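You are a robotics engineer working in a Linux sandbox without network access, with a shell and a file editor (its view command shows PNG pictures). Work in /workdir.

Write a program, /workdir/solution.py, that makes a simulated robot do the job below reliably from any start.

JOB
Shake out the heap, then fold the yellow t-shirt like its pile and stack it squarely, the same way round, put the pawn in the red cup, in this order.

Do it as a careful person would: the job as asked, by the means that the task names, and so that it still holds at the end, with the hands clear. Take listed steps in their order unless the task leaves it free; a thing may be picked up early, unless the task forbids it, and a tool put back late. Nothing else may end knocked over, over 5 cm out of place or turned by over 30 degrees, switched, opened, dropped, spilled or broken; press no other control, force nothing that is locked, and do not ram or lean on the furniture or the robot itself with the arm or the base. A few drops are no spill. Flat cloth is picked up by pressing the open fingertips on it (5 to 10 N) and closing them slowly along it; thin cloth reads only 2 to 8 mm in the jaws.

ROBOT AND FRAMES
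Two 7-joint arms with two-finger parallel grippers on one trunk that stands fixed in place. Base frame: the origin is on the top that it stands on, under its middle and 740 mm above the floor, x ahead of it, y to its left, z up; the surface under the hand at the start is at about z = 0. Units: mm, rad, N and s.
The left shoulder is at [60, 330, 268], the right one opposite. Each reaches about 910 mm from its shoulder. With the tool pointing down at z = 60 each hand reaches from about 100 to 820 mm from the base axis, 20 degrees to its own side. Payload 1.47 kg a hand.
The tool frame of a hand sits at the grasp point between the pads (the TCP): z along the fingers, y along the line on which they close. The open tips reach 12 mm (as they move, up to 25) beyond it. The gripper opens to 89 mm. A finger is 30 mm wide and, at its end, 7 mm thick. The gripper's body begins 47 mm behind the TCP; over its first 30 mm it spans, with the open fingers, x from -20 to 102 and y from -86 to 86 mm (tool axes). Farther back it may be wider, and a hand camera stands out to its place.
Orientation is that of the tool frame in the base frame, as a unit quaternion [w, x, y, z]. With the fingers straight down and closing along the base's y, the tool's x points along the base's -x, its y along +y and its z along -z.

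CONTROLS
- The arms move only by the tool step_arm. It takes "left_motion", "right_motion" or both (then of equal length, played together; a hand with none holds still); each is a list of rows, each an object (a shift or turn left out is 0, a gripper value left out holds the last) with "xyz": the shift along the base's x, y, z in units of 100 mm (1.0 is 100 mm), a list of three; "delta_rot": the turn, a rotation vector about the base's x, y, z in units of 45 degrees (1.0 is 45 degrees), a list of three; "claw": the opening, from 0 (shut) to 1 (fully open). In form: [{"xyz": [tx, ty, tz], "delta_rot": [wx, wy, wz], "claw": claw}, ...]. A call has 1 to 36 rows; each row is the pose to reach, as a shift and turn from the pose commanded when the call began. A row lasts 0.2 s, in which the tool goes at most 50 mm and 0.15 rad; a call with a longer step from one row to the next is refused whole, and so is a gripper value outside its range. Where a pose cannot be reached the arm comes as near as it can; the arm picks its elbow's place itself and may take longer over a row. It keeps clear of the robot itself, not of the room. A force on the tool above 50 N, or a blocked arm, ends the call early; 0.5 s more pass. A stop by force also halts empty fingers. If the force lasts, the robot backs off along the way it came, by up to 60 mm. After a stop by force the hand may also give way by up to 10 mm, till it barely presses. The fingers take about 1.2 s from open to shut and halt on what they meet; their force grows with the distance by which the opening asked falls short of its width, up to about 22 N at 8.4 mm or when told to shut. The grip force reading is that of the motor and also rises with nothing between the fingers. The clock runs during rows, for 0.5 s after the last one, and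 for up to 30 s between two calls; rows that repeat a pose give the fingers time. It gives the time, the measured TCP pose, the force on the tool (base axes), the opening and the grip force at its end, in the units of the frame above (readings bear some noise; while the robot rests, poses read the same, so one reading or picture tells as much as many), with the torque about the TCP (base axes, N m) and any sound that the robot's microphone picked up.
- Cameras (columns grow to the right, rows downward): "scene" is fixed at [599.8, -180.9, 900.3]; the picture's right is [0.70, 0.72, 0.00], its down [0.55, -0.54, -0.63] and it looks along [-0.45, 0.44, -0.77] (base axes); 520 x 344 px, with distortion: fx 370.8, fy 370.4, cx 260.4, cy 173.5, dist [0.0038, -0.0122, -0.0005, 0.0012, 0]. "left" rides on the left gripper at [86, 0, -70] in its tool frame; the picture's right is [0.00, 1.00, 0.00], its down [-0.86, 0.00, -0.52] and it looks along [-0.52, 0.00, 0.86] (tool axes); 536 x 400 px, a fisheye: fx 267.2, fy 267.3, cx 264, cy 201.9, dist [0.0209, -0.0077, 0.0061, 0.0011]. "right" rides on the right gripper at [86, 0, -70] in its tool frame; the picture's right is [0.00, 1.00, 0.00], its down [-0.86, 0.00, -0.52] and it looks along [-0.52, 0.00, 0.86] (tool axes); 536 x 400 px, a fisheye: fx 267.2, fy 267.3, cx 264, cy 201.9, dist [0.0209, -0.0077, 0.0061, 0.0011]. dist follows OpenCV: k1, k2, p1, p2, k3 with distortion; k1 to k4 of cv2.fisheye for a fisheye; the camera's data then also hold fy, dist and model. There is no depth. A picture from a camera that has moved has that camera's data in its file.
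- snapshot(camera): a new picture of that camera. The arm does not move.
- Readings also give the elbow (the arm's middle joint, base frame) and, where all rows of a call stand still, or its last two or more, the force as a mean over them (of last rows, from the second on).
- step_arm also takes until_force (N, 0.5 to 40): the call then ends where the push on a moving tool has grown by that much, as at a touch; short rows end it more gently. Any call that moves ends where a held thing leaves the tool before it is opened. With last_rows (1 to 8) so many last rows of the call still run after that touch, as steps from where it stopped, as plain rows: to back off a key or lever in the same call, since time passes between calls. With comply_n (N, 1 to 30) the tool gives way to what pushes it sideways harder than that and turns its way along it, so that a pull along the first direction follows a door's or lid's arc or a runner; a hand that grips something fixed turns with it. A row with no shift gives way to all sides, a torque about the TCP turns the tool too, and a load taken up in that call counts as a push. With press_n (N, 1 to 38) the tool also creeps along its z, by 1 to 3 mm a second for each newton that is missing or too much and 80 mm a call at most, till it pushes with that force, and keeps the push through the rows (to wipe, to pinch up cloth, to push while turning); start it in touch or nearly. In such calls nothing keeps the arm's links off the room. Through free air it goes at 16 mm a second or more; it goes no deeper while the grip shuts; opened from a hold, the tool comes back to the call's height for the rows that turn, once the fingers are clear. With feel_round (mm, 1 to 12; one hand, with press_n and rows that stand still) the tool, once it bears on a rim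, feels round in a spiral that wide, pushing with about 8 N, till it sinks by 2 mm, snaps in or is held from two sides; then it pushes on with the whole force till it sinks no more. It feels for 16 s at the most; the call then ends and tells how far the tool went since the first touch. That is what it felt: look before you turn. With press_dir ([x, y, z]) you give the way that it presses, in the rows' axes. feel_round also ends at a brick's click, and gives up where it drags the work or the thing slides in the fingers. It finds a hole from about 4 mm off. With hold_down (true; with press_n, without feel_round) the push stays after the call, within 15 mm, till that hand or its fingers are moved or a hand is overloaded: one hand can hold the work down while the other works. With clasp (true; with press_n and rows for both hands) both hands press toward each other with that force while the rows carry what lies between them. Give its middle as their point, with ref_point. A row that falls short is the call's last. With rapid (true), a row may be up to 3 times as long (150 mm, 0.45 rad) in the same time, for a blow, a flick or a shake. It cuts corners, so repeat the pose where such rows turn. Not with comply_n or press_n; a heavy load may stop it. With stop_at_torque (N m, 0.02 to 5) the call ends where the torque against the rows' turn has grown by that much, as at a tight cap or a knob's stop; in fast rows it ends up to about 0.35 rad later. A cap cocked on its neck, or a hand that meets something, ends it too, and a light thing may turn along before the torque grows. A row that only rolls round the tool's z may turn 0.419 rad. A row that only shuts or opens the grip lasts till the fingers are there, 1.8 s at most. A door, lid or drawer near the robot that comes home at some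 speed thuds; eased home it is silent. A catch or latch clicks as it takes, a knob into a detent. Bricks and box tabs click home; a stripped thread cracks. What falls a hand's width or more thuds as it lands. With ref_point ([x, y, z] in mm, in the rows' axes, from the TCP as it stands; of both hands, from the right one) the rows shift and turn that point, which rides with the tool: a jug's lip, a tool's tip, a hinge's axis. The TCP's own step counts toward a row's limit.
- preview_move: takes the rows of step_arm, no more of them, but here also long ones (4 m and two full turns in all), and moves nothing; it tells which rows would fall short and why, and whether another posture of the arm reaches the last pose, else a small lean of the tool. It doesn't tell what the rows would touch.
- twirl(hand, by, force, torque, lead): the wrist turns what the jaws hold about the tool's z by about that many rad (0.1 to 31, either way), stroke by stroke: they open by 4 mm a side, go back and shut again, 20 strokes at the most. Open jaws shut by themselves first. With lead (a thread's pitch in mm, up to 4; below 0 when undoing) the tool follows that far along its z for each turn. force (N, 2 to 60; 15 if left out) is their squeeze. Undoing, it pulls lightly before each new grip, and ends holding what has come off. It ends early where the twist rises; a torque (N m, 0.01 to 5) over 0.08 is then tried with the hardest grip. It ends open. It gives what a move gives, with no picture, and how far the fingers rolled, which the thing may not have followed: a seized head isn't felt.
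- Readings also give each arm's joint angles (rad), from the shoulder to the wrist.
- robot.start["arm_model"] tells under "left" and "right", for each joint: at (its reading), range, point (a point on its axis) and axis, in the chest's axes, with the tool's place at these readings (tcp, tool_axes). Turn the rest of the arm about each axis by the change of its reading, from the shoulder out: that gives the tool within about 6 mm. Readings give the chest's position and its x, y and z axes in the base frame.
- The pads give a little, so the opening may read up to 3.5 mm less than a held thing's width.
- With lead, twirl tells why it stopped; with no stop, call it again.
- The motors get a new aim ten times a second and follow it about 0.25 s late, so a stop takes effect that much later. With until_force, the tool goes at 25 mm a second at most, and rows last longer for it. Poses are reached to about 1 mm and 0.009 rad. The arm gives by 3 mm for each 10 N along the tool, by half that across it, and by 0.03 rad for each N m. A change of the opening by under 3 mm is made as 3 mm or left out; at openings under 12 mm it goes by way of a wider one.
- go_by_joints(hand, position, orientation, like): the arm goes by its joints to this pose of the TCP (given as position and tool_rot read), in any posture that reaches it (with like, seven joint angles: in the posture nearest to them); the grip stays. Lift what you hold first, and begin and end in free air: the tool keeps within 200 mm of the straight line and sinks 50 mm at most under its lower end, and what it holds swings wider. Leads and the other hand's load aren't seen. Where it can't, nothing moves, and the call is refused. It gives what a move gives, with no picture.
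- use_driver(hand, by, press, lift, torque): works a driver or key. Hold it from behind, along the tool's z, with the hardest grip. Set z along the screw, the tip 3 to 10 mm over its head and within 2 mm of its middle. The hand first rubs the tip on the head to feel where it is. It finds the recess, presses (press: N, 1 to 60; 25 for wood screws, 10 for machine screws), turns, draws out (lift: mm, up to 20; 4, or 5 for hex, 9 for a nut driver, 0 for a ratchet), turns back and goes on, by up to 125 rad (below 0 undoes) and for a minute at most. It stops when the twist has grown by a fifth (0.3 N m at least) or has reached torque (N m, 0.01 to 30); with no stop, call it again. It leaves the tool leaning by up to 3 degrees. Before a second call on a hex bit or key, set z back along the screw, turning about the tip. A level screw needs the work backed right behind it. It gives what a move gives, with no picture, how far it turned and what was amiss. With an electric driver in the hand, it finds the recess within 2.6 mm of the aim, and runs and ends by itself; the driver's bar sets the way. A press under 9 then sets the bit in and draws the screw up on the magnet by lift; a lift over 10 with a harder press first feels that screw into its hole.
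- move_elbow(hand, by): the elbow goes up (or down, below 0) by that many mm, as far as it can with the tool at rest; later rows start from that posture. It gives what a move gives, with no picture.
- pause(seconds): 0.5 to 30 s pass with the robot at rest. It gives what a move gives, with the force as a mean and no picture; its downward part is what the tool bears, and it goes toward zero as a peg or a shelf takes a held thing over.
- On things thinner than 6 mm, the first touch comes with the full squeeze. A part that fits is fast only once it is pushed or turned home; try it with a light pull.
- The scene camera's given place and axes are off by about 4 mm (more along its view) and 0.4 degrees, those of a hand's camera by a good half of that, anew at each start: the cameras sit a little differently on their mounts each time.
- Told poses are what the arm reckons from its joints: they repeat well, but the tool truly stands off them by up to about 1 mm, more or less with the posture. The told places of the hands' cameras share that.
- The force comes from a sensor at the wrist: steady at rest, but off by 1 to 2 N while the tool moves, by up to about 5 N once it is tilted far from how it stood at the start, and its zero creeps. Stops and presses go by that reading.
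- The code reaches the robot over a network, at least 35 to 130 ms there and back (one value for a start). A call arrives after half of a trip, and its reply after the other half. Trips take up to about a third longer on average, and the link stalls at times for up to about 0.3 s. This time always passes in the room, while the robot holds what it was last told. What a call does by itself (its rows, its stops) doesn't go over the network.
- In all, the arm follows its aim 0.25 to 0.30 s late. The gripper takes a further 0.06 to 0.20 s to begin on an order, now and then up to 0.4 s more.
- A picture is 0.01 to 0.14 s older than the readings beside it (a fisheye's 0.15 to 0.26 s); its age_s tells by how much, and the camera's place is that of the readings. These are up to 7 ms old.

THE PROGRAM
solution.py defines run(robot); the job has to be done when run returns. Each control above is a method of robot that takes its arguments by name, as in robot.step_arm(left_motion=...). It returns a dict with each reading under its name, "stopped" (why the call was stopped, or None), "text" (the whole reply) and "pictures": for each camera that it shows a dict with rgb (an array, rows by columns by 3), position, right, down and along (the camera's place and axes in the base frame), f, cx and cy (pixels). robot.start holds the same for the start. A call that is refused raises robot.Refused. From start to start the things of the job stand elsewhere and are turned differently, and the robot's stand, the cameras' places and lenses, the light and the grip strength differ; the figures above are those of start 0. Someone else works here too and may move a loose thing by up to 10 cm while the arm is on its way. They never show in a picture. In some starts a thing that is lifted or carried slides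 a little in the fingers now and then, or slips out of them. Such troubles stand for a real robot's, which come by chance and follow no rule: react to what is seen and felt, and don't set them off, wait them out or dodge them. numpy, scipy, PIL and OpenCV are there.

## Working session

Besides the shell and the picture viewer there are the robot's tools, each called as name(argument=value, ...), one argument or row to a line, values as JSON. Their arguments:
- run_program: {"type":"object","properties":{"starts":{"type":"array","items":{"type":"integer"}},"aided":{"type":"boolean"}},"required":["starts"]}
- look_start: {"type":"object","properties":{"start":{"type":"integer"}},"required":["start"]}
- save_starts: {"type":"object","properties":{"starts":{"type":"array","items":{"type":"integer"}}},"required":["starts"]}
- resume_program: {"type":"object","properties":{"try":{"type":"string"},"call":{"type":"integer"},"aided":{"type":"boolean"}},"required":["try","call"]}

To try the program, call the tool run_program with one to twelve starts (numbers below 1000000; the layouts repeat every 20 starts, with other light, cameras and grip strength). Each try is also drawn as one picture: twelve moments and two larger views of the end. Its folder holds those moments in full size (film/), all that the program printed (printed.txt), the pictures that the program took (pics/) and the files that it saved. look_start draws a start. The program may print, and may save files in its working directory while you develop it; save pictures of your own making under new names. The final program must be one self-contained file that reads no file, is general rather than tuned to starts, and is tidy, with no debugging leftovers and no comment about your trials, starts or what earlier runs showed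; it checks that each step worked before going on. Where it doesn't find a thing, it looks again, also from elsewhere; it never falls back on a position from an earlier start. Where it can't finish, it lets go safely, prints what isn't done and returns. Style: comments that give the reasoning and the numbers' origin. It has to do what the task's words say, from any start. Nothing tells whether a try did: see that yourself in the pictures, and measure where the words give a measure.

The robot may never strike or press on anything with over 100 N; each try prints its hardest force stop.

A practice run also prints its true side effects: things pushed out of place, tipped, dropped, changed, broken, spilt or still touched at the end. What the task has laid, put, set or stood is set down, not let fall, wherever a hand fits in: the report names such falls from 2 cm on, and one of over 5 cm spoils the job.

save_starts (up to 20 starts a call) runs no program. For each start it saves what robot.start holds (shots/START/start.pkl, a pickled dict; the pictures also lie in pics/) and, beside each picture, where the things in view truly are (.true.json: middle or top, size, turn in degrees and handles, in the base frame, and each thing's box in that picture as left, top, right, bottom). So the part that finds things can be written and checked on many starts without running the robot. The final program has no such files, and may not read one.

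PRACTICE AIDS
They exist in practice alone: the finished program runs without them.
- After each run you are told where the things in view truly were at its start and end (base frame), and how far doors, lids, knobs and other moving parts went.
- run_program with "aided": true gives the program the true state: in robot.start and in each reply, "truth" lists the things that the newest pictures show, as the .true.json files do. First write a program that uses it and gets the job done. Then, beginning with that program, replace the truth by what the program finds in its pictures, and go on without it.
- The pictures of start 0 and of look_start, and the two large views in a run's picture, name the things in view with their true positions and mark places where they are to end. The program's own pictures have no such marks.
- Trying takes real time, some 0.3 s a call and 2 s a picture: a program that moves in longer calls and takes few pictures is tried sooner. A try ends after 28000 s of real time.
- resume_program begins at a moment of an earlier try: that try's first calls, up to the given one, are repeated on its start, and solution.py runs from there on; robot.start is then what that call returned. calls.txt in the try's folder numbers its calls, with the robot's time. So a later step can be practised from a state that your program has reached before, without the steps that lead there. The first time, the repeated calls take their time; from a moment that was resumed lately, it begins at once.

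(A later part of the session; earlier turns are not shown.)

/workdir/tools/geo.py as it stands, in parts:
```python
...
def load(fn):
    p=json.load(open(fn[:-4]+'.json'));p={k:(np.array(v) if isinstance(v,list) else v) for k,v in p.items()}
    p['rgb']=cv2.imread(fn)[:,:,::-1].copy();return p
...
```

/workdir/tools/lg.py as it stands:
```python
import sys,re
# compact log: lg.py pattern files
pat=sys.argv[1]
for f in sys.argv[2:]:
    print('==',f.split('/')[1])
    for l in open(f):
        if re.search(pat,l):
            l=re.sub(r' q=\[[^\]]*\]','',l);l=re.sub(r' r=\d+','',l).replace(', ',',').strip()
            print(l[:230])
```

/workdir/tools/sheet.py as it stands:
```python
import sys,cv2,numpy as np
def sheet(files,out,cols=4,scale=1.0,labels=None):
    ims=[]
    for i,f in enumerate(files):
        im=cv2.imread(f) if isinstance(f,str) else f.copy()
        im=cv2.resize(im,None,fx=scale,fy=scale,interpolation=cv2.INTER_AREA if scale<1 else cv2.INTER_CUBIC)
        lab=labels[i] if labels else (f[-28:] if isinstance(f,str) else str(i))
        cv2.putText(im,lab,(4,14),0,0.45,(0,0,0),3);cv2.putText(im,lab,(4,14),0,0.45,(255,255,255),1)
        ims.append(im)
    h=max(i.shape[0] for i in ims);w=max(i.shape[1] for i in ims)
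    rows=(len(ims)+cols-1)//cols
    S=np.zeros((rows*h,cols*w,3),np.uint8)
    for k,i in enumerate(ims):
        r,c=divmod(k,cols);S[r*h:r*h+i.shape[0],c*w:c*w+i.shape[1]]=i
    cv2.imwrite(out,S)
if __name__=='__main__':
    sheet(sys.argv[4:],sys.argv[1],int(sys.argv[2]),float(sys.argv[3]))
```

run_program(
  starts=[0,2,5,6,7,8,10,11,14,15,16,18],
  aided=true,
)

```text
start 0: the program ran to its end; ended at 46 s after 27 calls; force stops 0; side effects: none; picture: runs/021_start0/film.png
truly, at the start (base frame, mm): yellow t-shirt middle [369.0, 13.0, 35.0], its own corners (two of the hem, then the upper outer ends) [[468.0, 31.0, 2.0], [381.0, 50.0, 2.0], [291.0, 76.0, 6.0], [407.0, -79.0, 1.0]], the middle of its top edge [273.0, -24.0, 8.0], 22% lying open; pawn middle [217.0, 608.0, 23.0], turned -74.0 degrees; red cup middle [342.0, 625.0, 29.0], turned -106.0 degrees; folded yellow t-shirt middle [399.0, 292.0, 30.0], turned -66.0 degrees; folded yellow t-shirt middle [396.0, 287.0, 10.0], turned -69.0 degrees
truly, at the end (base frame, mm): yellow t-shirt middle [369.0, 13.0, 35.0], its own corners (two of the hem, then the upper outer ends) [[468.0, 31.0, 2.0], [381.0, 50.0, 2.0], [291.0, 76.0, 6.0], [407.0, -79.0, 1.0]], the middle of its top edge [273.0, -24.0, 8.0], 22% lying open; pawn middle [344.0, 626.0, 27.0], turned -88.0 degrees; red cup middle [342.0, 625.0, 29.0], turned -106.0 degrees; folded green shorts middle [296.0, -337.0, 23.0], turned -89.0 degrees; reel holder middle [310.0, -500.0, 22.0], turned 0.0 degrees; folded green shorts middle [283.0, -347.0, 7.0], turned -91.0 degrees; black cord reel middle [402.0, -580.0, 21.0], turned -90.0 degrees; folded yellow t-shirt middle [399.0, 292.0, 30.0], turned -66.0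 degrees; red cord reel middle [341.0, -580.0, 21.0], turned -90.0 degrees; folded yellow t-shirt middle [396.0, 287.0, 10.0], turned -69.0 degrees; orange cord reel middle [279.0, -580.0, 21.0], turned -90.0 degrees; green shorts middle [574.0, -591.0, 22.0], its own corners (two of the hem, then the upper outer ends) [[551.0, -647.0, 2.0], [557.0, -539.0, 1.0], [580.0, -544.0, 15.0], [602.0, -552.0, 1.0]], the middle of its top edge [559.0, -505.0, 24.0], 28% lying open; white cord reel middle [217.0, -580.0, 21.0], turned -90.0 degrees

start 2: the program ran to its end; ended at 57 s after 35 calls; force stops 0; side effects: none; picture: runs/021_start2/film.png
truly, at the start (base frame, mm): yellow t-shirt middle [321.0, -243.0, 35.0], its own corners (two of the hem, then the upper outer ends) [[222.0, -261.0, 2.0], [309.0, -280.0, 2.0], [399.0, -306.0, 6.0], [283.0, -151.0, 1.0]], the middle of its top edge [417.0, -206.0, 8.0], 23% lying open; pawn middle [201.0, 314.0, 23.0], turned -117.0 degrees; red cup middle [409.0, 218.0, 29.0], turned -91.0 degrees; folded yellow t-shirt middle [230.0, 102.0, 30.0], turned -100.0 degrees; folded yellow t-shirt middle [222.0, 96.0, 10.0], turned -103.0 degrees
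truly, at the end (base frame, mm): yellow t-shirt middle [321.0, -243.0, 35.0], its own corners (two of the hem, then the upper outer ends) [[222.0, -261.0, 2.0], [309.0, -280.0, 2.0], [399.0, -306.0, 6.0], [283.0, -151.0, 1.0]], the middle of its top edge [417.0, -206.0, 8.0], 23% lying open; pawn middle [405.0, 219.0, 27.0], turned 2.0 degrees; red cup middle [409.0, 218.0, 29.0], turned -91.0 degrees; folded yellow t-shirt middle [230.0, 102.0, 30.0], turned -100.0 degrees; folded yellow t-shirt middle [222.0, 96.0, 10.0], turned -103.0 degrees

start 5: the program ran to its end; ended at 65 s after 40 calls; force stops 0; side effects: none; picture: runs/021_start5/film.png
truly, at the start (base frame, mm): yellow t-shirt middle [319.0, -237.0, 35.0], its own corners (two of the hem, then the upper outer ends) [[418.0, -219.0, 2.0], [331.0, -200.0, 2.0], [241.0, -174.0, 6.0], [357.0, -329.0, 1.0]], the middle of its top edge [223.0, -274.0, 8.0], 22% lying open; pawn middle [157.0, 268.0, 23.0], turned -67.0 degrees; red cup middle [321.0, 273.0, 29.0], turned -110.0 degrees; folded yellow t-shirt middle [274.0, 69.0, 30.0], turned -75.0 degrees; folded yellow t-shirt middle [270.0, 64.0, 10.0], turned -78.0 degrees
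truly, at the end (base frame, mm): yellow t-shirt middle [319.0, -237.0, 35.0], its own corners (two of the hem, then the upper outer ends) [[418.0, -219.0, 2.0], [331.0, -200.0, 2.0], [241.0, -174.0, 6.0], [357.0, -329.0, 1.0]], the middle of its top edge [223.0, -274.0, 8.0], 22% lying open; pawn middle [318.0, 277.0, 27.0], turned -67.0 degrees; red cup middle [322.0, 273.0, 29.0], turned -109.0 degrees; folded yellow t-shirt middle [274.0, 69.0, 30.0], turned -75.0 degrees; folded yellow t-shirt middle [270.0, 64.0, 10.0], turned -78.0 degrees

start 6: the program ran to its end; ended at 68 s after 41 calls; force stops 0; side effects: none; picture: runs/021_start6/film.png
truly, at the start (base frame, mm): yellow t-shirt middle [371.0, 7.0, 35.0], its own corners (two of the hem, then the upper outer ends) [[272.0, -11.0, 2.0], [359.0, -30.0, 2.0], [449.0, -56.0, 6.0], [333.0, 99.0, 1.0]], the middle of its top edge [467.0, 44.0, 8.0], 23% lying open; pawn middle [183.0, 604.0, 23.0], turned -109.0 degrees; red cup middle [457.0, 555.0, 29.0], turned -122.0 degrees; folded yellow t-shirt middle [391.0, 278.0, 30.0], turned -68.0 degrees; folded yellow t-shirt middle [387.0, 273.0, 10.0], turned -71.0 degrees
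truly, at the end (base frame, mm): yellow t-shirt middle [371.0, 7.0, 35.0], its own corners (two of the hem, then the upper outer ends) [[272.0, -11.0, 2.0], [359.0, -30.0, 2.0], [449.0, -56.0, 6.0], [333.0, 99.0, 1.0]], the middle of its top edge [467.0, 44.0, 8.0], 23% lying open; pawn middle [457.0, 554.0, 27.0], turned -150.0 degrees; red cup middle [457.0, 555.0, 29.0], turned -122.0 degrees; folded yellow t-shirt middle [391.0, 278.0, 30.0], turned -68.0 degrees; folded yellow t-shirt middle [387.0, 273.0, 10.0], turned -71.0 degrees; folded green shorts middle [296.0, -337.0, 23.0], turned -89.0 degrees; reel holder middle [310.0, -500.0, 22.0], turned 0.0 degrees; folded green shorts middle [283.0, -347.0, 7.0], turned -91.0 degrees; black cord reel middle [402.0, -580.0, 21.0], turned -90.0 degrees; red cord reel middle [341.0, -580.0, 21.0], turned -90.0 degrees; orange cord reel middle [279.0, -580.0, 21.0], turned -90.0 degrees; green shorts middle [574.0, -591.0, 22.0], its own corners (two of the hem, then the upper outer ends) [[551.0, -647.0, 2.0], [557.0, -539.0, 1.0], [580.0, -544.0, 15.0], [602.0, -552.0, 1.0]], the middle of its top edge [559.0, -505.0, 24.0], 28% lying open; white cord reel middle [217.0, -580.0, 21.0], turned -90.0 degrees

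start 7: the program ran to its end; ended at 46 s after 26 calls; force stops 0; side effects: none; picture: runs/021_start7/film.png
truly, at the start (base frame, mm): yellow t-shirt middle [319.0, -237.0, 35.0], its own corners (two of the hem, then the upper outer ends) [[418.0, -219.0, 2.0], [331.0, -200.0, 2.0], [241.0, -174.0, 6.0], [357.0, -329.0, 1.0]], the middle of its top edge [223.0, -274.0, 8.0], 22% lying open; pawn middle [175.0, 244.0, 23.0], turned -78.0 degrees; red cup middle [272.0, 350.0, 29.0], turned -122.0 degrees; folded yellow t-shirt middle [345.0, 107.0, 30.0], turned -78.0 degrees; folded yellow t-shirt middle [340.0, 103.0, 10.0], turned -80.0 degrees
truly, at the end (base frame, mm): yellow t-shirt middle [319.0, -237.0, 35.0], its own corners (two of the hem, then the upper outer ends) [[418.0, -219.0, 2.0], [331.0, -200.0, 2.0], [241.0, -174.0, 6.0], [357.0, -329.0, 1.0]], the middle of its top edge [223.0, -274.0, 8.0], 22% lying open; pawn middle [271.0, 355.0, 27.0], turned -78.0 degrees; red cup middle [272.0, 350.0, 29.0], turned -122.0 degrees; folded yellow t-shirt middle [345.0, 107.0, 30.0], turned -78.0 degrees; folded yellow t-shirt middle [340.0, 103.0, 10.0], turned -80.0 degrees

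start 8: the program ran to its end; ended at 44 s after 28 calls; force stops 0; side effects: none; picture: runs/021_start8/film.png
truly, at the start (base frame, mm): yellow t-shirt middle [319.0, -237.0, 35.0], its own corners (two of the hem, then the upper outer ends) [[418.0, -219.0, 2.0], [331.0, -200.0, 2.0], [241.0, -174.0, 6.0], [357.0, -329.0, 1.0]], the middle of its top edge [223.0, -274.0, 8.0], 22% lying open; pawn middle [161.0, 214.0, 23.0], turned -65.0 degrees; red cup middle [281.0, 384.0, 29.0], turned -64.0 degrees; folded yellow t-shirt middle [257.0, 69.0, 30.0], turned -99.0 degrees; folded yellow t-shirt middle [249.0, 62.0, 10.0], turned -102.0 degrees
truly, at the end (base frame, mm): yellow t-shirt middle [319.0, -237.0, 35.0], its own corners (two of the hem, then the upper outer ends) [[418.0, -219.0, 2.0], [331.0, -200.0, 2.0], [241.0, -174.0, 6.0], [357.0, -329.0, 1.0]], the middle of its top edge [223.0, -274.0, 8.0], 22% lying open; pawn middle [287.0, 385.0, 27.0], turned -94.0 degrees; red cup middle [281.0, 384.0, 29.0], turned -64.0 degrees; folded yellow t-shirt middle [257.0, 69.0, 30.0], turned -99.0 degrees; folded yellow t-shirt middle [249.0, 62.0, 10.0], turned -102.0 degrees

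start 10: the program ran to its end; ended at 62 s after 41 calls; force stops 0; side effects: none; picture: runs/021_start10/film.png
truly, at the start (base frame, mm): yellow t-shirt middle [319.0, -237.0, 35.0], its own corners (two of the hem, then the upper outer ends) [[418.0, -219.0, 2.0], [331.0, -200.0, 2.0], [241.0, -174.0, 6.0], [357.0, -329.0, 1.0]], the middle of its top edge [223.0, -274.0, 8.0], 22% lying open; pawn middle [170.0, 366.0, 23.0], turned -97.0 degrees; red cup middle [354.0, 343.0, 29.0], turned -96.0 degrees; folded yellow t-shirt middle [350.0, 10.0, 30.0], turned -99.0 degrees; folded yellow t-shirt middle [342.0, 4.0, 10.0], turned -101.0 degrees
truly, at the end (base frame, mm): yellow t-shirt middle [319.0, -237.0, 35.0], its own corners (two of the hem, then the upper outer ends) [[418.0, -219.0, 2.0], [331.0, -200.0, 2.0], [241.0, -174.0, 6.0], [357.0, -329.0, 1.0]], the middle of its top edge [223.0, -274.0, 8.0], 22% lying open; pawn middle [170.0, 366.0, 23.0], turned -97.0 degrees; red cup middle [354.0, 343.0, 29.0], turned -96.0 degrees; folded green shorts middle [246.0, -587.0, 23.0], turned -89.0 degrees; folded green shorts middle [233.0, -597.0, 7.0], turned -91.0 degrees

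start 11: the program ran to its end; ended at 48 s after 28 calls; force stops 0; side effects: none; picture: runs/021_start11/film.png
truly, at the start (base frame, mm): yellow t-shirt middle [321.0, -243.0, 35.0], its own corners (two of the hem, then the upper outer ends) [[222.0, -261.0, 2.0], [309.0, -280.0, 2.0], [399.0, -306.0, 6.0], [283.0, -151.0, 1.0]], the middle of its top edge [417.0, -206.0, 8.0], 23% lying open; pawn middle [194.0, 232.0, 23.0], turned -128.0 degrees; red cup middle [344.0, 313.0, 29.0], turned -59.0 degrees; folded yellow t-shirt middle [316.0, 35.0, 30.0], turned -76.0 degrees; folded yellow t-shirt middle [312.0, 30.0, 10.0], turned -79.0 degrees
truly, at the end (base frame, mm): yellow t-shirt middle [321.0, -243.0, 35.0], its own corners (two of the hem, then the upper outer ends) [[222.0, -261.0, 2.0], [309.0, -280.0, 2.0], [399.0, -306.0, 6.0], [283.0, -151.0, 1.0]], the middle of its top edge [417.0, -206.0, 8.0], 23% lying open; pawn middle [348.0, 315.0, 27.0], turned -144.0 degrees; red cup middle [344.0, 313.0, 29.0], turned -59.0 degrees; folded yellow t-shirt middle [316.0, 35.0, 30.0], turned -76.0 degrees; folded yellow t-shirt middle [312.0, 30.0, 10.0], turned -79.0 degrees

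start 14: the program ran to its end; ended at 75 s after 57 calls; force stops 0; side effects: none; picture: runs/021_start14/film.png
truly, at the start (base frame, mm): yellow t-shirt middle [321.0, -243.0, 35.0], its own corners (two of the hem, then the upper outer ends) [[222.0, -261.0, 2.0], [309.0, -280.0, 2.0], [399.0, -306.0, 6.0], [283.0, -151.0, 1.0]], the middle of its top edge [417.0, -206.0, 8.0], 23% lying open; pawn middle [154.0, 262.0, 23.0], turned -61.0 degrees; red cup middle [336.0, 358.0, 29.0], turned -69.0 degrees; folded yellow t-shirt middle [321.0, 35.0, 30.0], turned -70.0 degrees; folded yellow t-shirt middle [317.0, 31.0, 10.0], turned -73.0 degrees
truly, at the end (base frame, mm): yellow t-shirt middle [321.0, -243.0, 35.0], its own corners (two of the hem, then the upper outer ends) [[222.0, -261.0, 2.0], [309.0, -280.0, 2.0], [399.0, -306.0, 6.0], [283.0, -151.0, 1.0]], the middle of its top edge [417.0, -206.0, 8.0], 23% lying open; pawn middle [154.0, 262.0, 23.0], turned -61.0 degrees; red cup middle [336.0, 358.0, 29.0], turned -69.0 degrees; folded yellow t-shirt middle [321.0, 35.0, 30.0], turned -70.0 degrees; folded yellow t-shirt middle [317.0, 31.0, 10.0], turned -73.0 degrees

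start 15: the program ran to its end; ended at 43 s after 26 calls; force stops 0; side effects: none; picture: runs/021_start15/film.png
truly, at the start (base frame, mm): yellow t-shirt middle [321.0, -243.0, 35.0], its own corners (two of the hem, then the upper outer ends) [[222.0, -261.0, 2.0], [309.0, -280.0, 2.0], [399.0, -306.0, 6.0], [283.0, -151.0, 1.0]], the middle of its top edge [417.0, -206.0, 8.0], 23% lying open; pawn middle [294.0, 263.0, 23.0], turned -55.0 degrees; red cup middle [340.0, 356.0, 29.0], turned -99.0 degrees; folded yellow t-shirt middle [296.0, 102.0, 30.0], turned -87.0 degrees; folded yellow t-shirt middle [291.0, 95.0, 10.0], turned -90.0 degrees
truly, at the end (base frame, mm): yellow t-shirt middle [321.0, -243.0, 35.0], its own corners (two of the hem, then the upper outer ends) [[222.0, -261.0, 2.0], [309.0, -280.0, 2.0], [399.0, -306.0, 6.0], [283.0, -151.0, 1.0]], the middle of its top edge [417.0, -206.0, 8.0], 23% lying open; pawn middle [342.0, 360.0, 27.0], turned -55.0 degrees; red cup middle [340.0, 356.0, 29.0], turned -99.0 degrees; folded yellow t-shirt middle [296.0, 102.0, 30.0], turned -87.0 degrees; folded yellow t-shirt middle [291.0, 95.0, 10.0], turned -90.0 degrees

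start 16: the program ran to its end; ended at 52 s after 30 calls; force stops 0; side effects: none; picture: runs/021_start16/film.png
truly, at the start (base frame, mm): yellow t-shirt middle [371.0, 7.0, 35.0], its own corners (two of the hem, then the upper outer ends) [[272.0, -11.0, 2.0], [359.0, -30.0, 2.0], [449.0, -56.0, 6.0], [333.0, 99.0, 1.0]], the middle of its top edge [467.0, 44.0, 8.0], 23% lying open; pawn middle [173.0, 604.0, 23.0], turned -95.0 degrees; red cup middle [342.0, 578.0, 29.0], turned -69.0 degrees; folded yellow t-shirt middle [396.0, 312.0, 30.0], turned -97.0 degrees
truly, at the end (base frame, mm): yellow t-shirt middle [371.0, 7.0, 35.0], its own corners (two of the hem, then the upper outer ends) [[272.0, -11.0, 2.0], [359.0, -30.0, 2.0], [449.0, -56.0, 6.0], [333.0, 99.0, 1.0]], the middle of its top edge [467.0, 44.0, 8.0], 23% lying open; pawn middle [344.0, 579.0, 27.0], turned -95.0 degrees; red cup middle [342.0, 578.0, 29.0], turned -69.0 degrees; folded yellow t-shirt middle [396.0, 312.0, 30.0], turned -97.0 degrees; folded yellow t-shirt middle [389.0, 305.0, 10.0], turned -100.0 degrees; folded green shorts middle [296.0, -337.0, 23.0], turned -89.0 degrees; reel holder middle [310.0, -500.0, 22.0], turned 0.0 degrees; black cord reel middle [402.0, -580.0, 21.0], turned -90.0 degrees; folded green shorts middle [283.0, -347.0, 7.0], turned -91.0 degrees; red cord reel middle [341.0, -580.0, 21.0], turned -90.0 degrees; orange cord reel middle [279.0, -580.0, 21.0], turned -90.0 degrees; green shorts middle [574.0, -591.0, 22.0], its own corners (two of the hem, then the upper outer ends) [[551.0, -647.0, 2.0], [557.0, -539.0, 1.0], [580.0, -544.0, 15.0], [602.0, -552.0, 1.0]], the middle of its top edge [559.0, -505.0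, 24.0], 28% lying open; white cord reel middle [217.0, -580.0, 21.0], turned -90.0 degrees

start 18: the program ran to its end; ended at 47 s after 28 calls; force stops 0; side effects: none; picture: runs/021_start18/film.png
truly, at the start (base frame, mm): yellow t-shirt middle [321.0, -243.0, 35.0], its own corners (two of the hem, then the upper outer ends) [[222.0, -261.0, 2.0], [309.0, -280.0, 2.0], [399.0, -306.0, 6.0], [283.0, -151.0, 1.0]], the middle of its top edge [417.0, -206.0, 8.0], 23% lying open; pawn middle [196.0, 256.0, 23.0], turned -109.0 degrees; red cup middle [388.0, 244.0, 29.0], turned -120.0 degrees; folded yellow t-shirt middle [192.0, 108.0, 30.0], turned -94.0 degrees; folded yellow t-shirt middle [186.0, 102.0, 10.0], turned -97.0 degrees
truly, at the end (base frame, mm): yellow t-shirt middle [321.0, -243.0, 35.0], its own corners (two of the hem, then the upper outer ends) [[222.0, -261.0, 2.0], [309.0, -280.0, 2.0], [399.0, -306.0, 6.0], [283.0, -151.0, 1.0]], the middle of its top edge [417.0, -206.0, 8.0], 23% lying open; pawn middle [387.0, 247.0, 27.0], turned -153.0 degrees; red cup middle [388.0, 244.0, 29.0], turned -120.0 degrees; folded yellow t-shirt middle [192.0, 108.0, 30.0], turned -94.0 degrees; folded yellow t-shirt middle [186.0, 102.0, 10.0], turned -97.0 degrees
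```

```bash
cd /workdir; python3 tools/lg.py '^(pile|things|peer|down|SETB|REFU|STRAIN|PAWN)|preview|NOTE' runs/021_start*/log.txt | cut -c1-170
```

```text
== 021_start0
pile [405,290] 24.79 [166,189] 39.88 kite [406,290] 25.51 ([399,292,30],24.0)
things (array([220.84375 ,609.890625]),None) [345,627]
[14] preview every row is in reach
peer [221,610] [218,610] [('pawn',[217.0,608.0]),('red cup',[342.0,625.0])]
peer [345,627] [345,628] [('pawn',[310.0,606.0]),('red cup',[342.0,625.0])]
down 3.5
PAWN DONE
== 021_start10
pile [351,9] -7.11 [166,188] 39.11 kite [351,8] -7.34 ([350,10,30],-9.0)
things (array([172.22641509,366.77987421]),None) [355,344]
[15] preview right hand would fall short: row 2,3,4 (row 2: the arm would meet the robot's body; short by 3.0 mm and 0.0 rad; another posture
[17] preview right hand would fall short: row 2,3,4 (row 2: the arm would meet the robot's body; short by 6.0 mm and 0.0 rad; another posture
[19] preview right hand would fall short: row 3,4 (row 3: the arm would meet the robot's body; short by 61.0 mm and 0.0 rad; another posture o
[21] t=31.0 swing L[423,373,327,3,14,2] F[0,0,0] o=88.8  STOP stopped (left hand): the arm was blocked (forearm on something outside); the commanded pose is now the measu
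SETBACK stopped (left hand): the arm was blocked (forearm on something outside); the commanded pose is now the measured one
[22] t=32.5 swing L[273,320,338,-20,13,-5] F[0,0,-1] o=88.8   NOTE hardest press of base,trunk or arm so far: 66 N
things (array([172.06369427,366.96815287]),None) [355,344]
[24] t=35.4 swing L[520,334,470,0,30,0] F[1,0,0] o=88.8   NOTE hardest press of base,trunk or arm so far: 66 N
[25] t=38.5 swing R[314,315,201,150,4,2] F[0,0,0] o=88.8   NOTE hardest press of base,trunk or arm so far: 66 N
[26] preview right hand would fall short: row 2,3,4 (row 2: the arm would meet the robot's body; short by 5.0 mm and 0.0 rad; another posture
[27] t=40.5 swing R[313,315,200,135,3,2] F[0,0,0] o=88.8   NOTE hardest press of base,trunk or arm so far: 66 N
[28] preview right hand would fall short: row 2,3,4 (row 2: the arm would meet the robot's body; short by 6.0 mm and 0.0 rad; another posture
[29] t=41.4 swing R[313,315,200,135,3,2] F[0,0,0] o=88.8   NOTE hardest press of base,trunk or arm so far: 66 N
[30] preview right hand would fall short: row 3,4 (row 3: the arm would meet the robot's body; short by 61.0 mm and 0.0 rad; another posture o
[31] t=44.5 swing R[431,-399,301,0,0,0] F[1,0,0] o=88.8   NOTE hardest press of base,trunk or arm so far: 66 N
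[32] t=46.7 swing L[423,372,326,3,14,2] F[0,-1,0] o=88.8  STOP stopped (left hand): the arm was blocked (forearm on something outside); the commanded pose is now the meas
SETBACK stopped (left hand): the arm was blocked (forearm on something outside); the commanded pose is now the measured one
[33] t=48.3 swing L[273,321,338,-20,13,-5] F[0,0,0] o=88.8   NOTE hardest press of base,trunk or arm so far: 79 N
things (array([172.03726708,366.59627329]),None) [355,344]
[35] t=52.0 swing L[520,335,469,0,30,0] F[0,0,-1] o=88.8   NOTE hardest press of base,trunk or arm so far: 79 N
[36] t=55.1 swing R[315,315,201,150,3,2] F[0,0,0] o=88.8   NOTE hardest press of base,trunk or arm so far: 79 N
[37] preview right hand would fall short: row 2,3,4 (row 2: the arm would meet the robot's body; short by 6.0 mm and 0.0 rad; no clear postur
[38] t=57.0 swing R[313,315,199,135,4,2] F[0,0,0] o=88.8   NOTE hardest press of base,trunk or arm so far: 79 N
[39] preview right hand would fall short: row 2,3,4 (row 2: the arm would meet the robot's body; short by 4.0 mm and 0.0 rad; another posture
[40] t=60.2 swing R[431,-400,300,0,0,0] F[0,0,0] o=88.8   NOTE hardest press of base,trunk or arm so far: 79 N
[41] t=62.4 swing L[422,371,328,3,14,2] F[0,0,0] o=88.8  STOP stopped (left hand): the arm was blocked (forearm on something outside); the commanded pose is now the measu
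SETBACK stopped (left hand): the arm was blocked (forearm on something outside); the commanded pose is now the measured one
== 021_start11
pile [319,30] 15.17 [167,189] 41.26 kite [320,30] 15.31 ([316,35,30],14.0)
things (array([196.41666667,235.61111111]),None) [346,316]
[15] preview every row is in reach
peer [196,236] [196,230] [('pawn',[194.0,232.0]),('red cup',[344.0,313.0])]
peer [346,316] [347,312] [('pawn',[321.0,274.0]),('red cup',[344.0,313.0])]
down 4.26
PAWN DONE
== 021_start14
pile [323,35] 20.43 [166,188] 37.73 kite [323,35] 21.19 ([321,35,30],20.0)
things (array([157.72670807,262.9689441 ]),None) [340,360]
[15] preview right hand would fall short: row 2,3,4 (row 2: the arm would meet the other arm; short by 30.0 mm and 0.0 rad; no clear posture
[17] preview right hand would fall short: row 2,3,4 (row 2: the arm would meet the other arm; short by 14.0 mm and 0.0 rad; no clear posture
[19] preview right hand would fall short: row 2,3,4 (row 2: the arm would meet the other arm; short by 52.0 mm and 0.0 rad; no clear posture
[21] preview right hand would fall short: row 3 (row 3: the arm would meet the robot's body; short by 40.0 mm and 0.0 rad; another posture of t
[23] preview every row is in reach
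peer [158,263] [('pawn',[154.0,262.0]),('red cup',[336.0,358.0])]
SETBACK the pawn or the cup is not where it was seen
things (array([157.79874214,262.93081761]),None) [340,360]
[31] preview right hand would fall short: row 2,3,4 (row 2: the arm would meet the other arm; short by 29.0 mm and 0.0 rad; no clear posture
[33] preview right hand would fall short: row 2,3,4 (row 2: the arm would meet the other arm; short by 13.0 mm and 0.0 rad; no clear posture
[35] preview right hand would fall short: row 2,3,4 (row 2: the arm would meet the other arm; short by 52.0 mm and 0.0 rad; no clear posture
[37] preview right hand would fall short: row 3 (row 3: the arm would meet the robot's body; short by 39.0 mm and 0.0 rad; another posture of t
[39] preview every row is in reach
peer [158,263] [('pawn',[154.0,262.0]),('red cup',[336.0,358.0])]
SETBACK the pawn or the cup is not where it was seen
things (array([158.08484848,263.17575758]),None) [340,360]
[47] preview right hand would fall short: row 2,3,4 (row 2: the arm would meet the other arm; short by 27.0 mm and 0.0 rad; no clear posture
[49] preview right hand would fall short: row 2,3,4 (row 2: the arm would meet the other arm; short by 15.0 mm and 0.0 rad; no clear posture
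[51] preview right hand would fall short: row 2,3,4 (row 2: the arm would meet the other arm; short by 52.0 mm and 0.0 rad; no clear posture
[53] preview right hand would fall short: row 3,4 (row 3: the arm would meet the robot's body; short by 42.0 mm and 0.0 rad; another posture o
[55] preview every row is in reach
peer [158,263] [('pawn',[154.0,262.0]),('red cup',[336.0,358.0])]
SETBACK the pawn or the cup is not where it was seen
== 021_start15
pile [300,101] 2.64 [164,187] 38.17 kite [299,99] 3.53 ([296,102,30],3.0)
things (array([296.96969697,265.11111111]),None) [343,359]
[13] preview every row is in reach
peer [297,265] [295,266] [265,199] [('pawn',[294.0,263.0]),('red cup',[340.0,356.0])]
peer [343,359] [342,359] [('pawn',[327.0,302.0]),('red cup',[340.0,356.0])]
down 3.32
PAWN DONE
== 021_start16
pile [398,309] -6.6 [167,191] 30.54 kite [398,309] -5.81 ([396,312,30],-7.0)
things (array([175.68484848,605.23636364]),None) [344,576]
[17] preview every row is in reach
peer [176,605] [173,603] [('pawn',[173.0,604.0]),('red cup',[342.0,578.0])]
peer [344,576] [344,577] [('pawn',[315.0,549.0]),('red cup',[342.0,578.0])]
down 4.0
PAWN DONE
== 021_start18
pile [193,109] -4.11 [164,187] 39.96 kite [194,109] -2.17 ([192,108,30],-4.0)
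things (array([195.7080292 ,254.37956204]),None) [384,243]
[15] preview every row is in reach
peer [196,254] [194,255] [('pawn',[196.0,256.0]),('red cup',[388.0,244.0])]
peer [384,243] [386,248] [('pawn',[365.0,209.0]),('red cup',[388.0,244.0])]
down 4.3
PAWN DONE
== 021_start2
pile [232,103] -10.25 [164,188] 40.25 kite [232,103] -10.07 ([230,102,30],-10.0)
things (array([201.26086957,313.01449275]),None) [409,217]
[15] preview right hand would fall short: row 1,2,3,4 (row 1: the arm would meet the other arm; short by 15.0 mm and 0.017 rad; another post
[17] preview right hand would fall short: row 3 (row 3: the arm would meet the robot's body; short by 13.0 mm and 0.0 rad; another posture of t
[19] preview right hand would fall short: row 1,2 (row 1: the arm would meet the other arm; short by 21.0 mm and 0.0 rad; another posture of t
[21] preview every row is in reach
REFUSED it found no way there; nothing moved
[22] t=36.0 peer_at R[190,338,118,-60,-3,5] F[0,0,0] o=88.8   NOTE right hand out of reach,approached as far as the arm can: row 5 (row 5: the arm would meet the other ar
peer [201,313] [205,317] [('pawn',[201.0,314.0]),('red cup',[409.0,218.0])]
peer [409,217] [406,218] [('pawn',[393.0,193.0]),('red cup',[409.0,218.0])]
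down 3.36
PAWN DONE
== 021_start5
pile [274,69] 16.05 [164,187] 36.92 kite [274,69] 16.32 ([274,69,30],15.0)
things (array([158.3625,267.4   ]),None) [325,272]
[15] preview right hand would fall short: row 2,3,4 (row 2: the arm would meet the robot's body; short by 5.0 mm and 0.0 rad; no clear postur
[17] preview right hand would fall short: row 2,3,4 (row 2: the arm would meet the other arm; short by 22.0 mm and 0.0 rad; no clear posture
[19] preview right hand would fall short: row 2,3,4 (row 2: the arm would meet the other arm; short by 19.0 mm and 0.0 rad; no clear posture
[21] preview right hand would fall short: row 2,3,4 (row 2: the arm would meet the robot's body; short by 6.0 mm and 0.0 rad; no clear postur
[23] preview right hand would fall short: row 1,2,3,4 (row 1: the arm would meet the other arm; short by 24.0 mm and 0.035 rad; another post
[25] preview right hand would fall short: row 3,4 (row 3: the arm would meet the robot's body; short by 49.0 mm and 0.0 rad; another posture o
[27] preview every row is in reach
peer [158,267] [154,272] [('pawn',[157.0,268.0]),('red cup',[321.0,273.0])]
peer [325,272] [320,275] [('pawn',[338.0,264.0]),('red cup',[321.0,273.0])]
down 3.92
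PAWN DONE
== 021_start6
pile [391,277] 22.93 [165,188] 42.23 kite [392,277] 23.91 ([391,278,30],22.0)
things (array([179.99078341,605.69585253]),None) [456,558]
[17] preview every row is in reach
peer [180,606] [180,602] [('pawn',[183.0,604.0]),('red cup',[457.0,555.0])]
SETBACK the pawn is not in the jaws
things (array([113.09623431,551.16317992]),None) [456,557]
[28] preview every row is in reach
peer [113,551] [117,546] [('pawn',[117.0,550.0]),('red cup',[457.0,555.0])]
peer [456,557] [455,554] [('pawn',[432.0,544.0]),('red cup',[457.0,555.0])]
down 4.37
PAWN DONE
== 021_start7
pile [347,108] 11.86 [163,188] 36.21 kite [348,107] 12.31 ([345,107,30],12.0)
things (array([177.82550336,244.        ]),None) [274,349]
[13] preview every row is in reach
peer [178,244] [173,245] [('pawn',[175.0,244.0]),('red cup',[272.0,350.0])]
peer [274,349] [270,352] [('pawn',[261.0,303.0]),('red cup',[272.0,350.0])]
down 4.46
PAWN DONE
== 021_start8
pile [260,64] -8.68 [166,189] 35.09 kite [261,64] -6.54 ([257,69,30],-9.0)
things (array([161.53374233,215.93865031]),None) [280,386]
[15] preview every row is in reach
peer [162,216] [164,214] [('pawn',[161.0,214.0]),('red cup',[281.0,384.0])]
peer [280,386] [284,384] [('pawn',[239.0,345.0]),('red cup',[281.0,384.0])]
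down 5.62
PAWN DONE
```

```bash
cd /workdir && grep -n "swing L\|^plan" runs/021_start10/log.txt | cut -c1-150 | head -12; grep -h "ey=" runs/021_start{2,5,7,8,11,14,15,18}/log.txt | cut -c1-140 | head -20; cat tools/fk.py | head -40; python3 - <<'EOF'
import pickle
s=pickle.load(open('/workdir/shots/10/start.pkl','rb'))
print(s['arm_model']['left']); print(s['left_position'],s['left_joint angles'],s['left_elbow'])
EOF
python3 tools/sheet.py /tmp/s.png 3 1.0 $(ls runs/021_start14/v*peer_at.png | head -1) $(ls runs/021_start10/film/* | sed -n '7p;12p')
```

```text
4:[3] t=8.4 r=14 swing L[520, 335, 470, 0, 30, 0] F[0, 0, 0] o=88.8 q=[-0.0, -0.4, 0.0, 1.9, 0.0, 1.1, -0.0]  
14:[11] t=18.6 r=34 swing L[272, 321, 337, -20, 13, -5] F[0, 0, 0] o=88.8 q=[-0.3, -1.1, 0.1, 2.5, 0.2, 1.6, -0.6]  
17:plan 23.23 right [172, 367, 15, 150, -5, 3] [355, 344, 15, 60, 3, 5]
18:plan 29.11 right [172, 367, 16, 135, -8, 8] [355, 344, 16, 60, 6, 10]
19:plan 35.8 right [172, 367, 18, 135, -13, 13] [355, 344, 18, 60, 9, 16]
20:[13] t=21.6 r=41 swing L[520, 335, 469, 0, 30, 0] F[0, 0, 0] o=88.8 q=[-0.0, -0.4, -0.0, 1.9, 0.0, 1.1, -0.0]  
28:[21] t=31.0 r=57 swing L[423, 373, 327, 3, 14, 2] F[0, 0, 0] o=88.8 q=[0.1, -0.6, -0.2, 2.3, -0.1, 1.2, 0.1]  STOP stopped (left hand): the arm was
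30:[22] t=32.5 r=58 swing L[273, 320, 338, -20, 13, -5] F[0, 0, -1] o=88.8 q=[-0.3, -1.1, 0.1, 2.5, 0.2, 1.6, -0.6]   NOTE hardest press of base, trun
33:plan 23.41 right [172, 367, 15, 150, -5, 3] [355, 344, 15, 60, 3, 5]
34:plan 29.24 right [172, 367, 16, 135, -8, 8] [355, 344, 16, 60, 6, 10]
35:plan 35.86 right [172, 367, 18, 135, -13, 13] [355, 344, 18, 60, 9, 16]
36:[24] t=35.4 r=65 swing L[520, 334, 470, 0, 30, 0] F[1, 0, 0] o=88.8 q=[0.0, -0.4, -0.0, 1.9, -0.0, 1.2, -0.0]   NOTE hardest press of base, trunk o
[1] t=4.1 r=5 swing R[440, -220, 407, 0, 14, 0] F[0, 0, 0] o=88.9 q=[0.3, -0.4, 0.0, 2.0, -0.1, 1.4, 0.3] ey=366 
[1] t=4.1 r=6 swing R[440, -220, 407, 0, 14, 0] F[0, 0, 0] o=88.9 q=[0.3, -0.4, 0.0, 2.0, -0.1, 1.4, 0.3] ey=370 
import pickle,numpy as np
from scipy.spatial.transform import Rotation as Rot
M=pickle.load(open('/workdir/shots/1/start.pkl','rb'))['arm_model']
def fk(h,q):
    m=M[h];P=np.array(m['point']+[m['tcp']],float);A=np.array(m['axis'],float)
    for i in range(7):
        R=Rot.from_rotvec(A[i]*(q[i]-m['at'][i]));P[i+1:]=R.apply(P[i+1:]-P[i])+P[i]
        if i<6: A[i+1:]=R.apply(A[i+1:])
    return P+[0,0,268]
{'at': [0.34226, -0.46461, -0.07976, 2.08165, -0.03543, 1.52385, -2.86915], 'range': [[-3.05433, 3.05433], [-2.02458, 2.05949], [-3.05433, 3.05433], [-0.05236, 3.15905], [-3.05433, 3.05433], [-1.65806, 3.10669], [-3.05433, 3.05433]], 'point': [[60.0, 330.0, 0.0], [60.0, 330.0, 0.0], [-63.7, 374.1, 262.0], [-18.2, 362.3, 285.4], [315.6, 271.9, 346.5], [315.6, 271.9, 346.5], [388.7, 251.4, 249.5]], 'axis': [[0.0, 0.0, -1.0], [0.3356, 0.942, 0.0], [0.4221, -0.1504, -0.894], [0.2674, 0.9629, -0.0357], [-0.962, 0.2689, 0.0475], [0.2691, 0.9631, -0.0004], [0.0005, 0.0003, 1.0]], 'slides': [False, False, False, False, False, False, False],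 'tcp': [388.6, 251.4, 99.7], 'tool_axes': [[-1.0, 0.0, 0.0005], [0.0, 1.0, -0.0003], [-0.0005, -0.0003, -1.0]]}
[388.7, 251.2, 367.9] [0.342, -0.464, -0.08, 2.082, -0.035, 1.524, -2.869] [-18.1, 362.0, 553.1]
```

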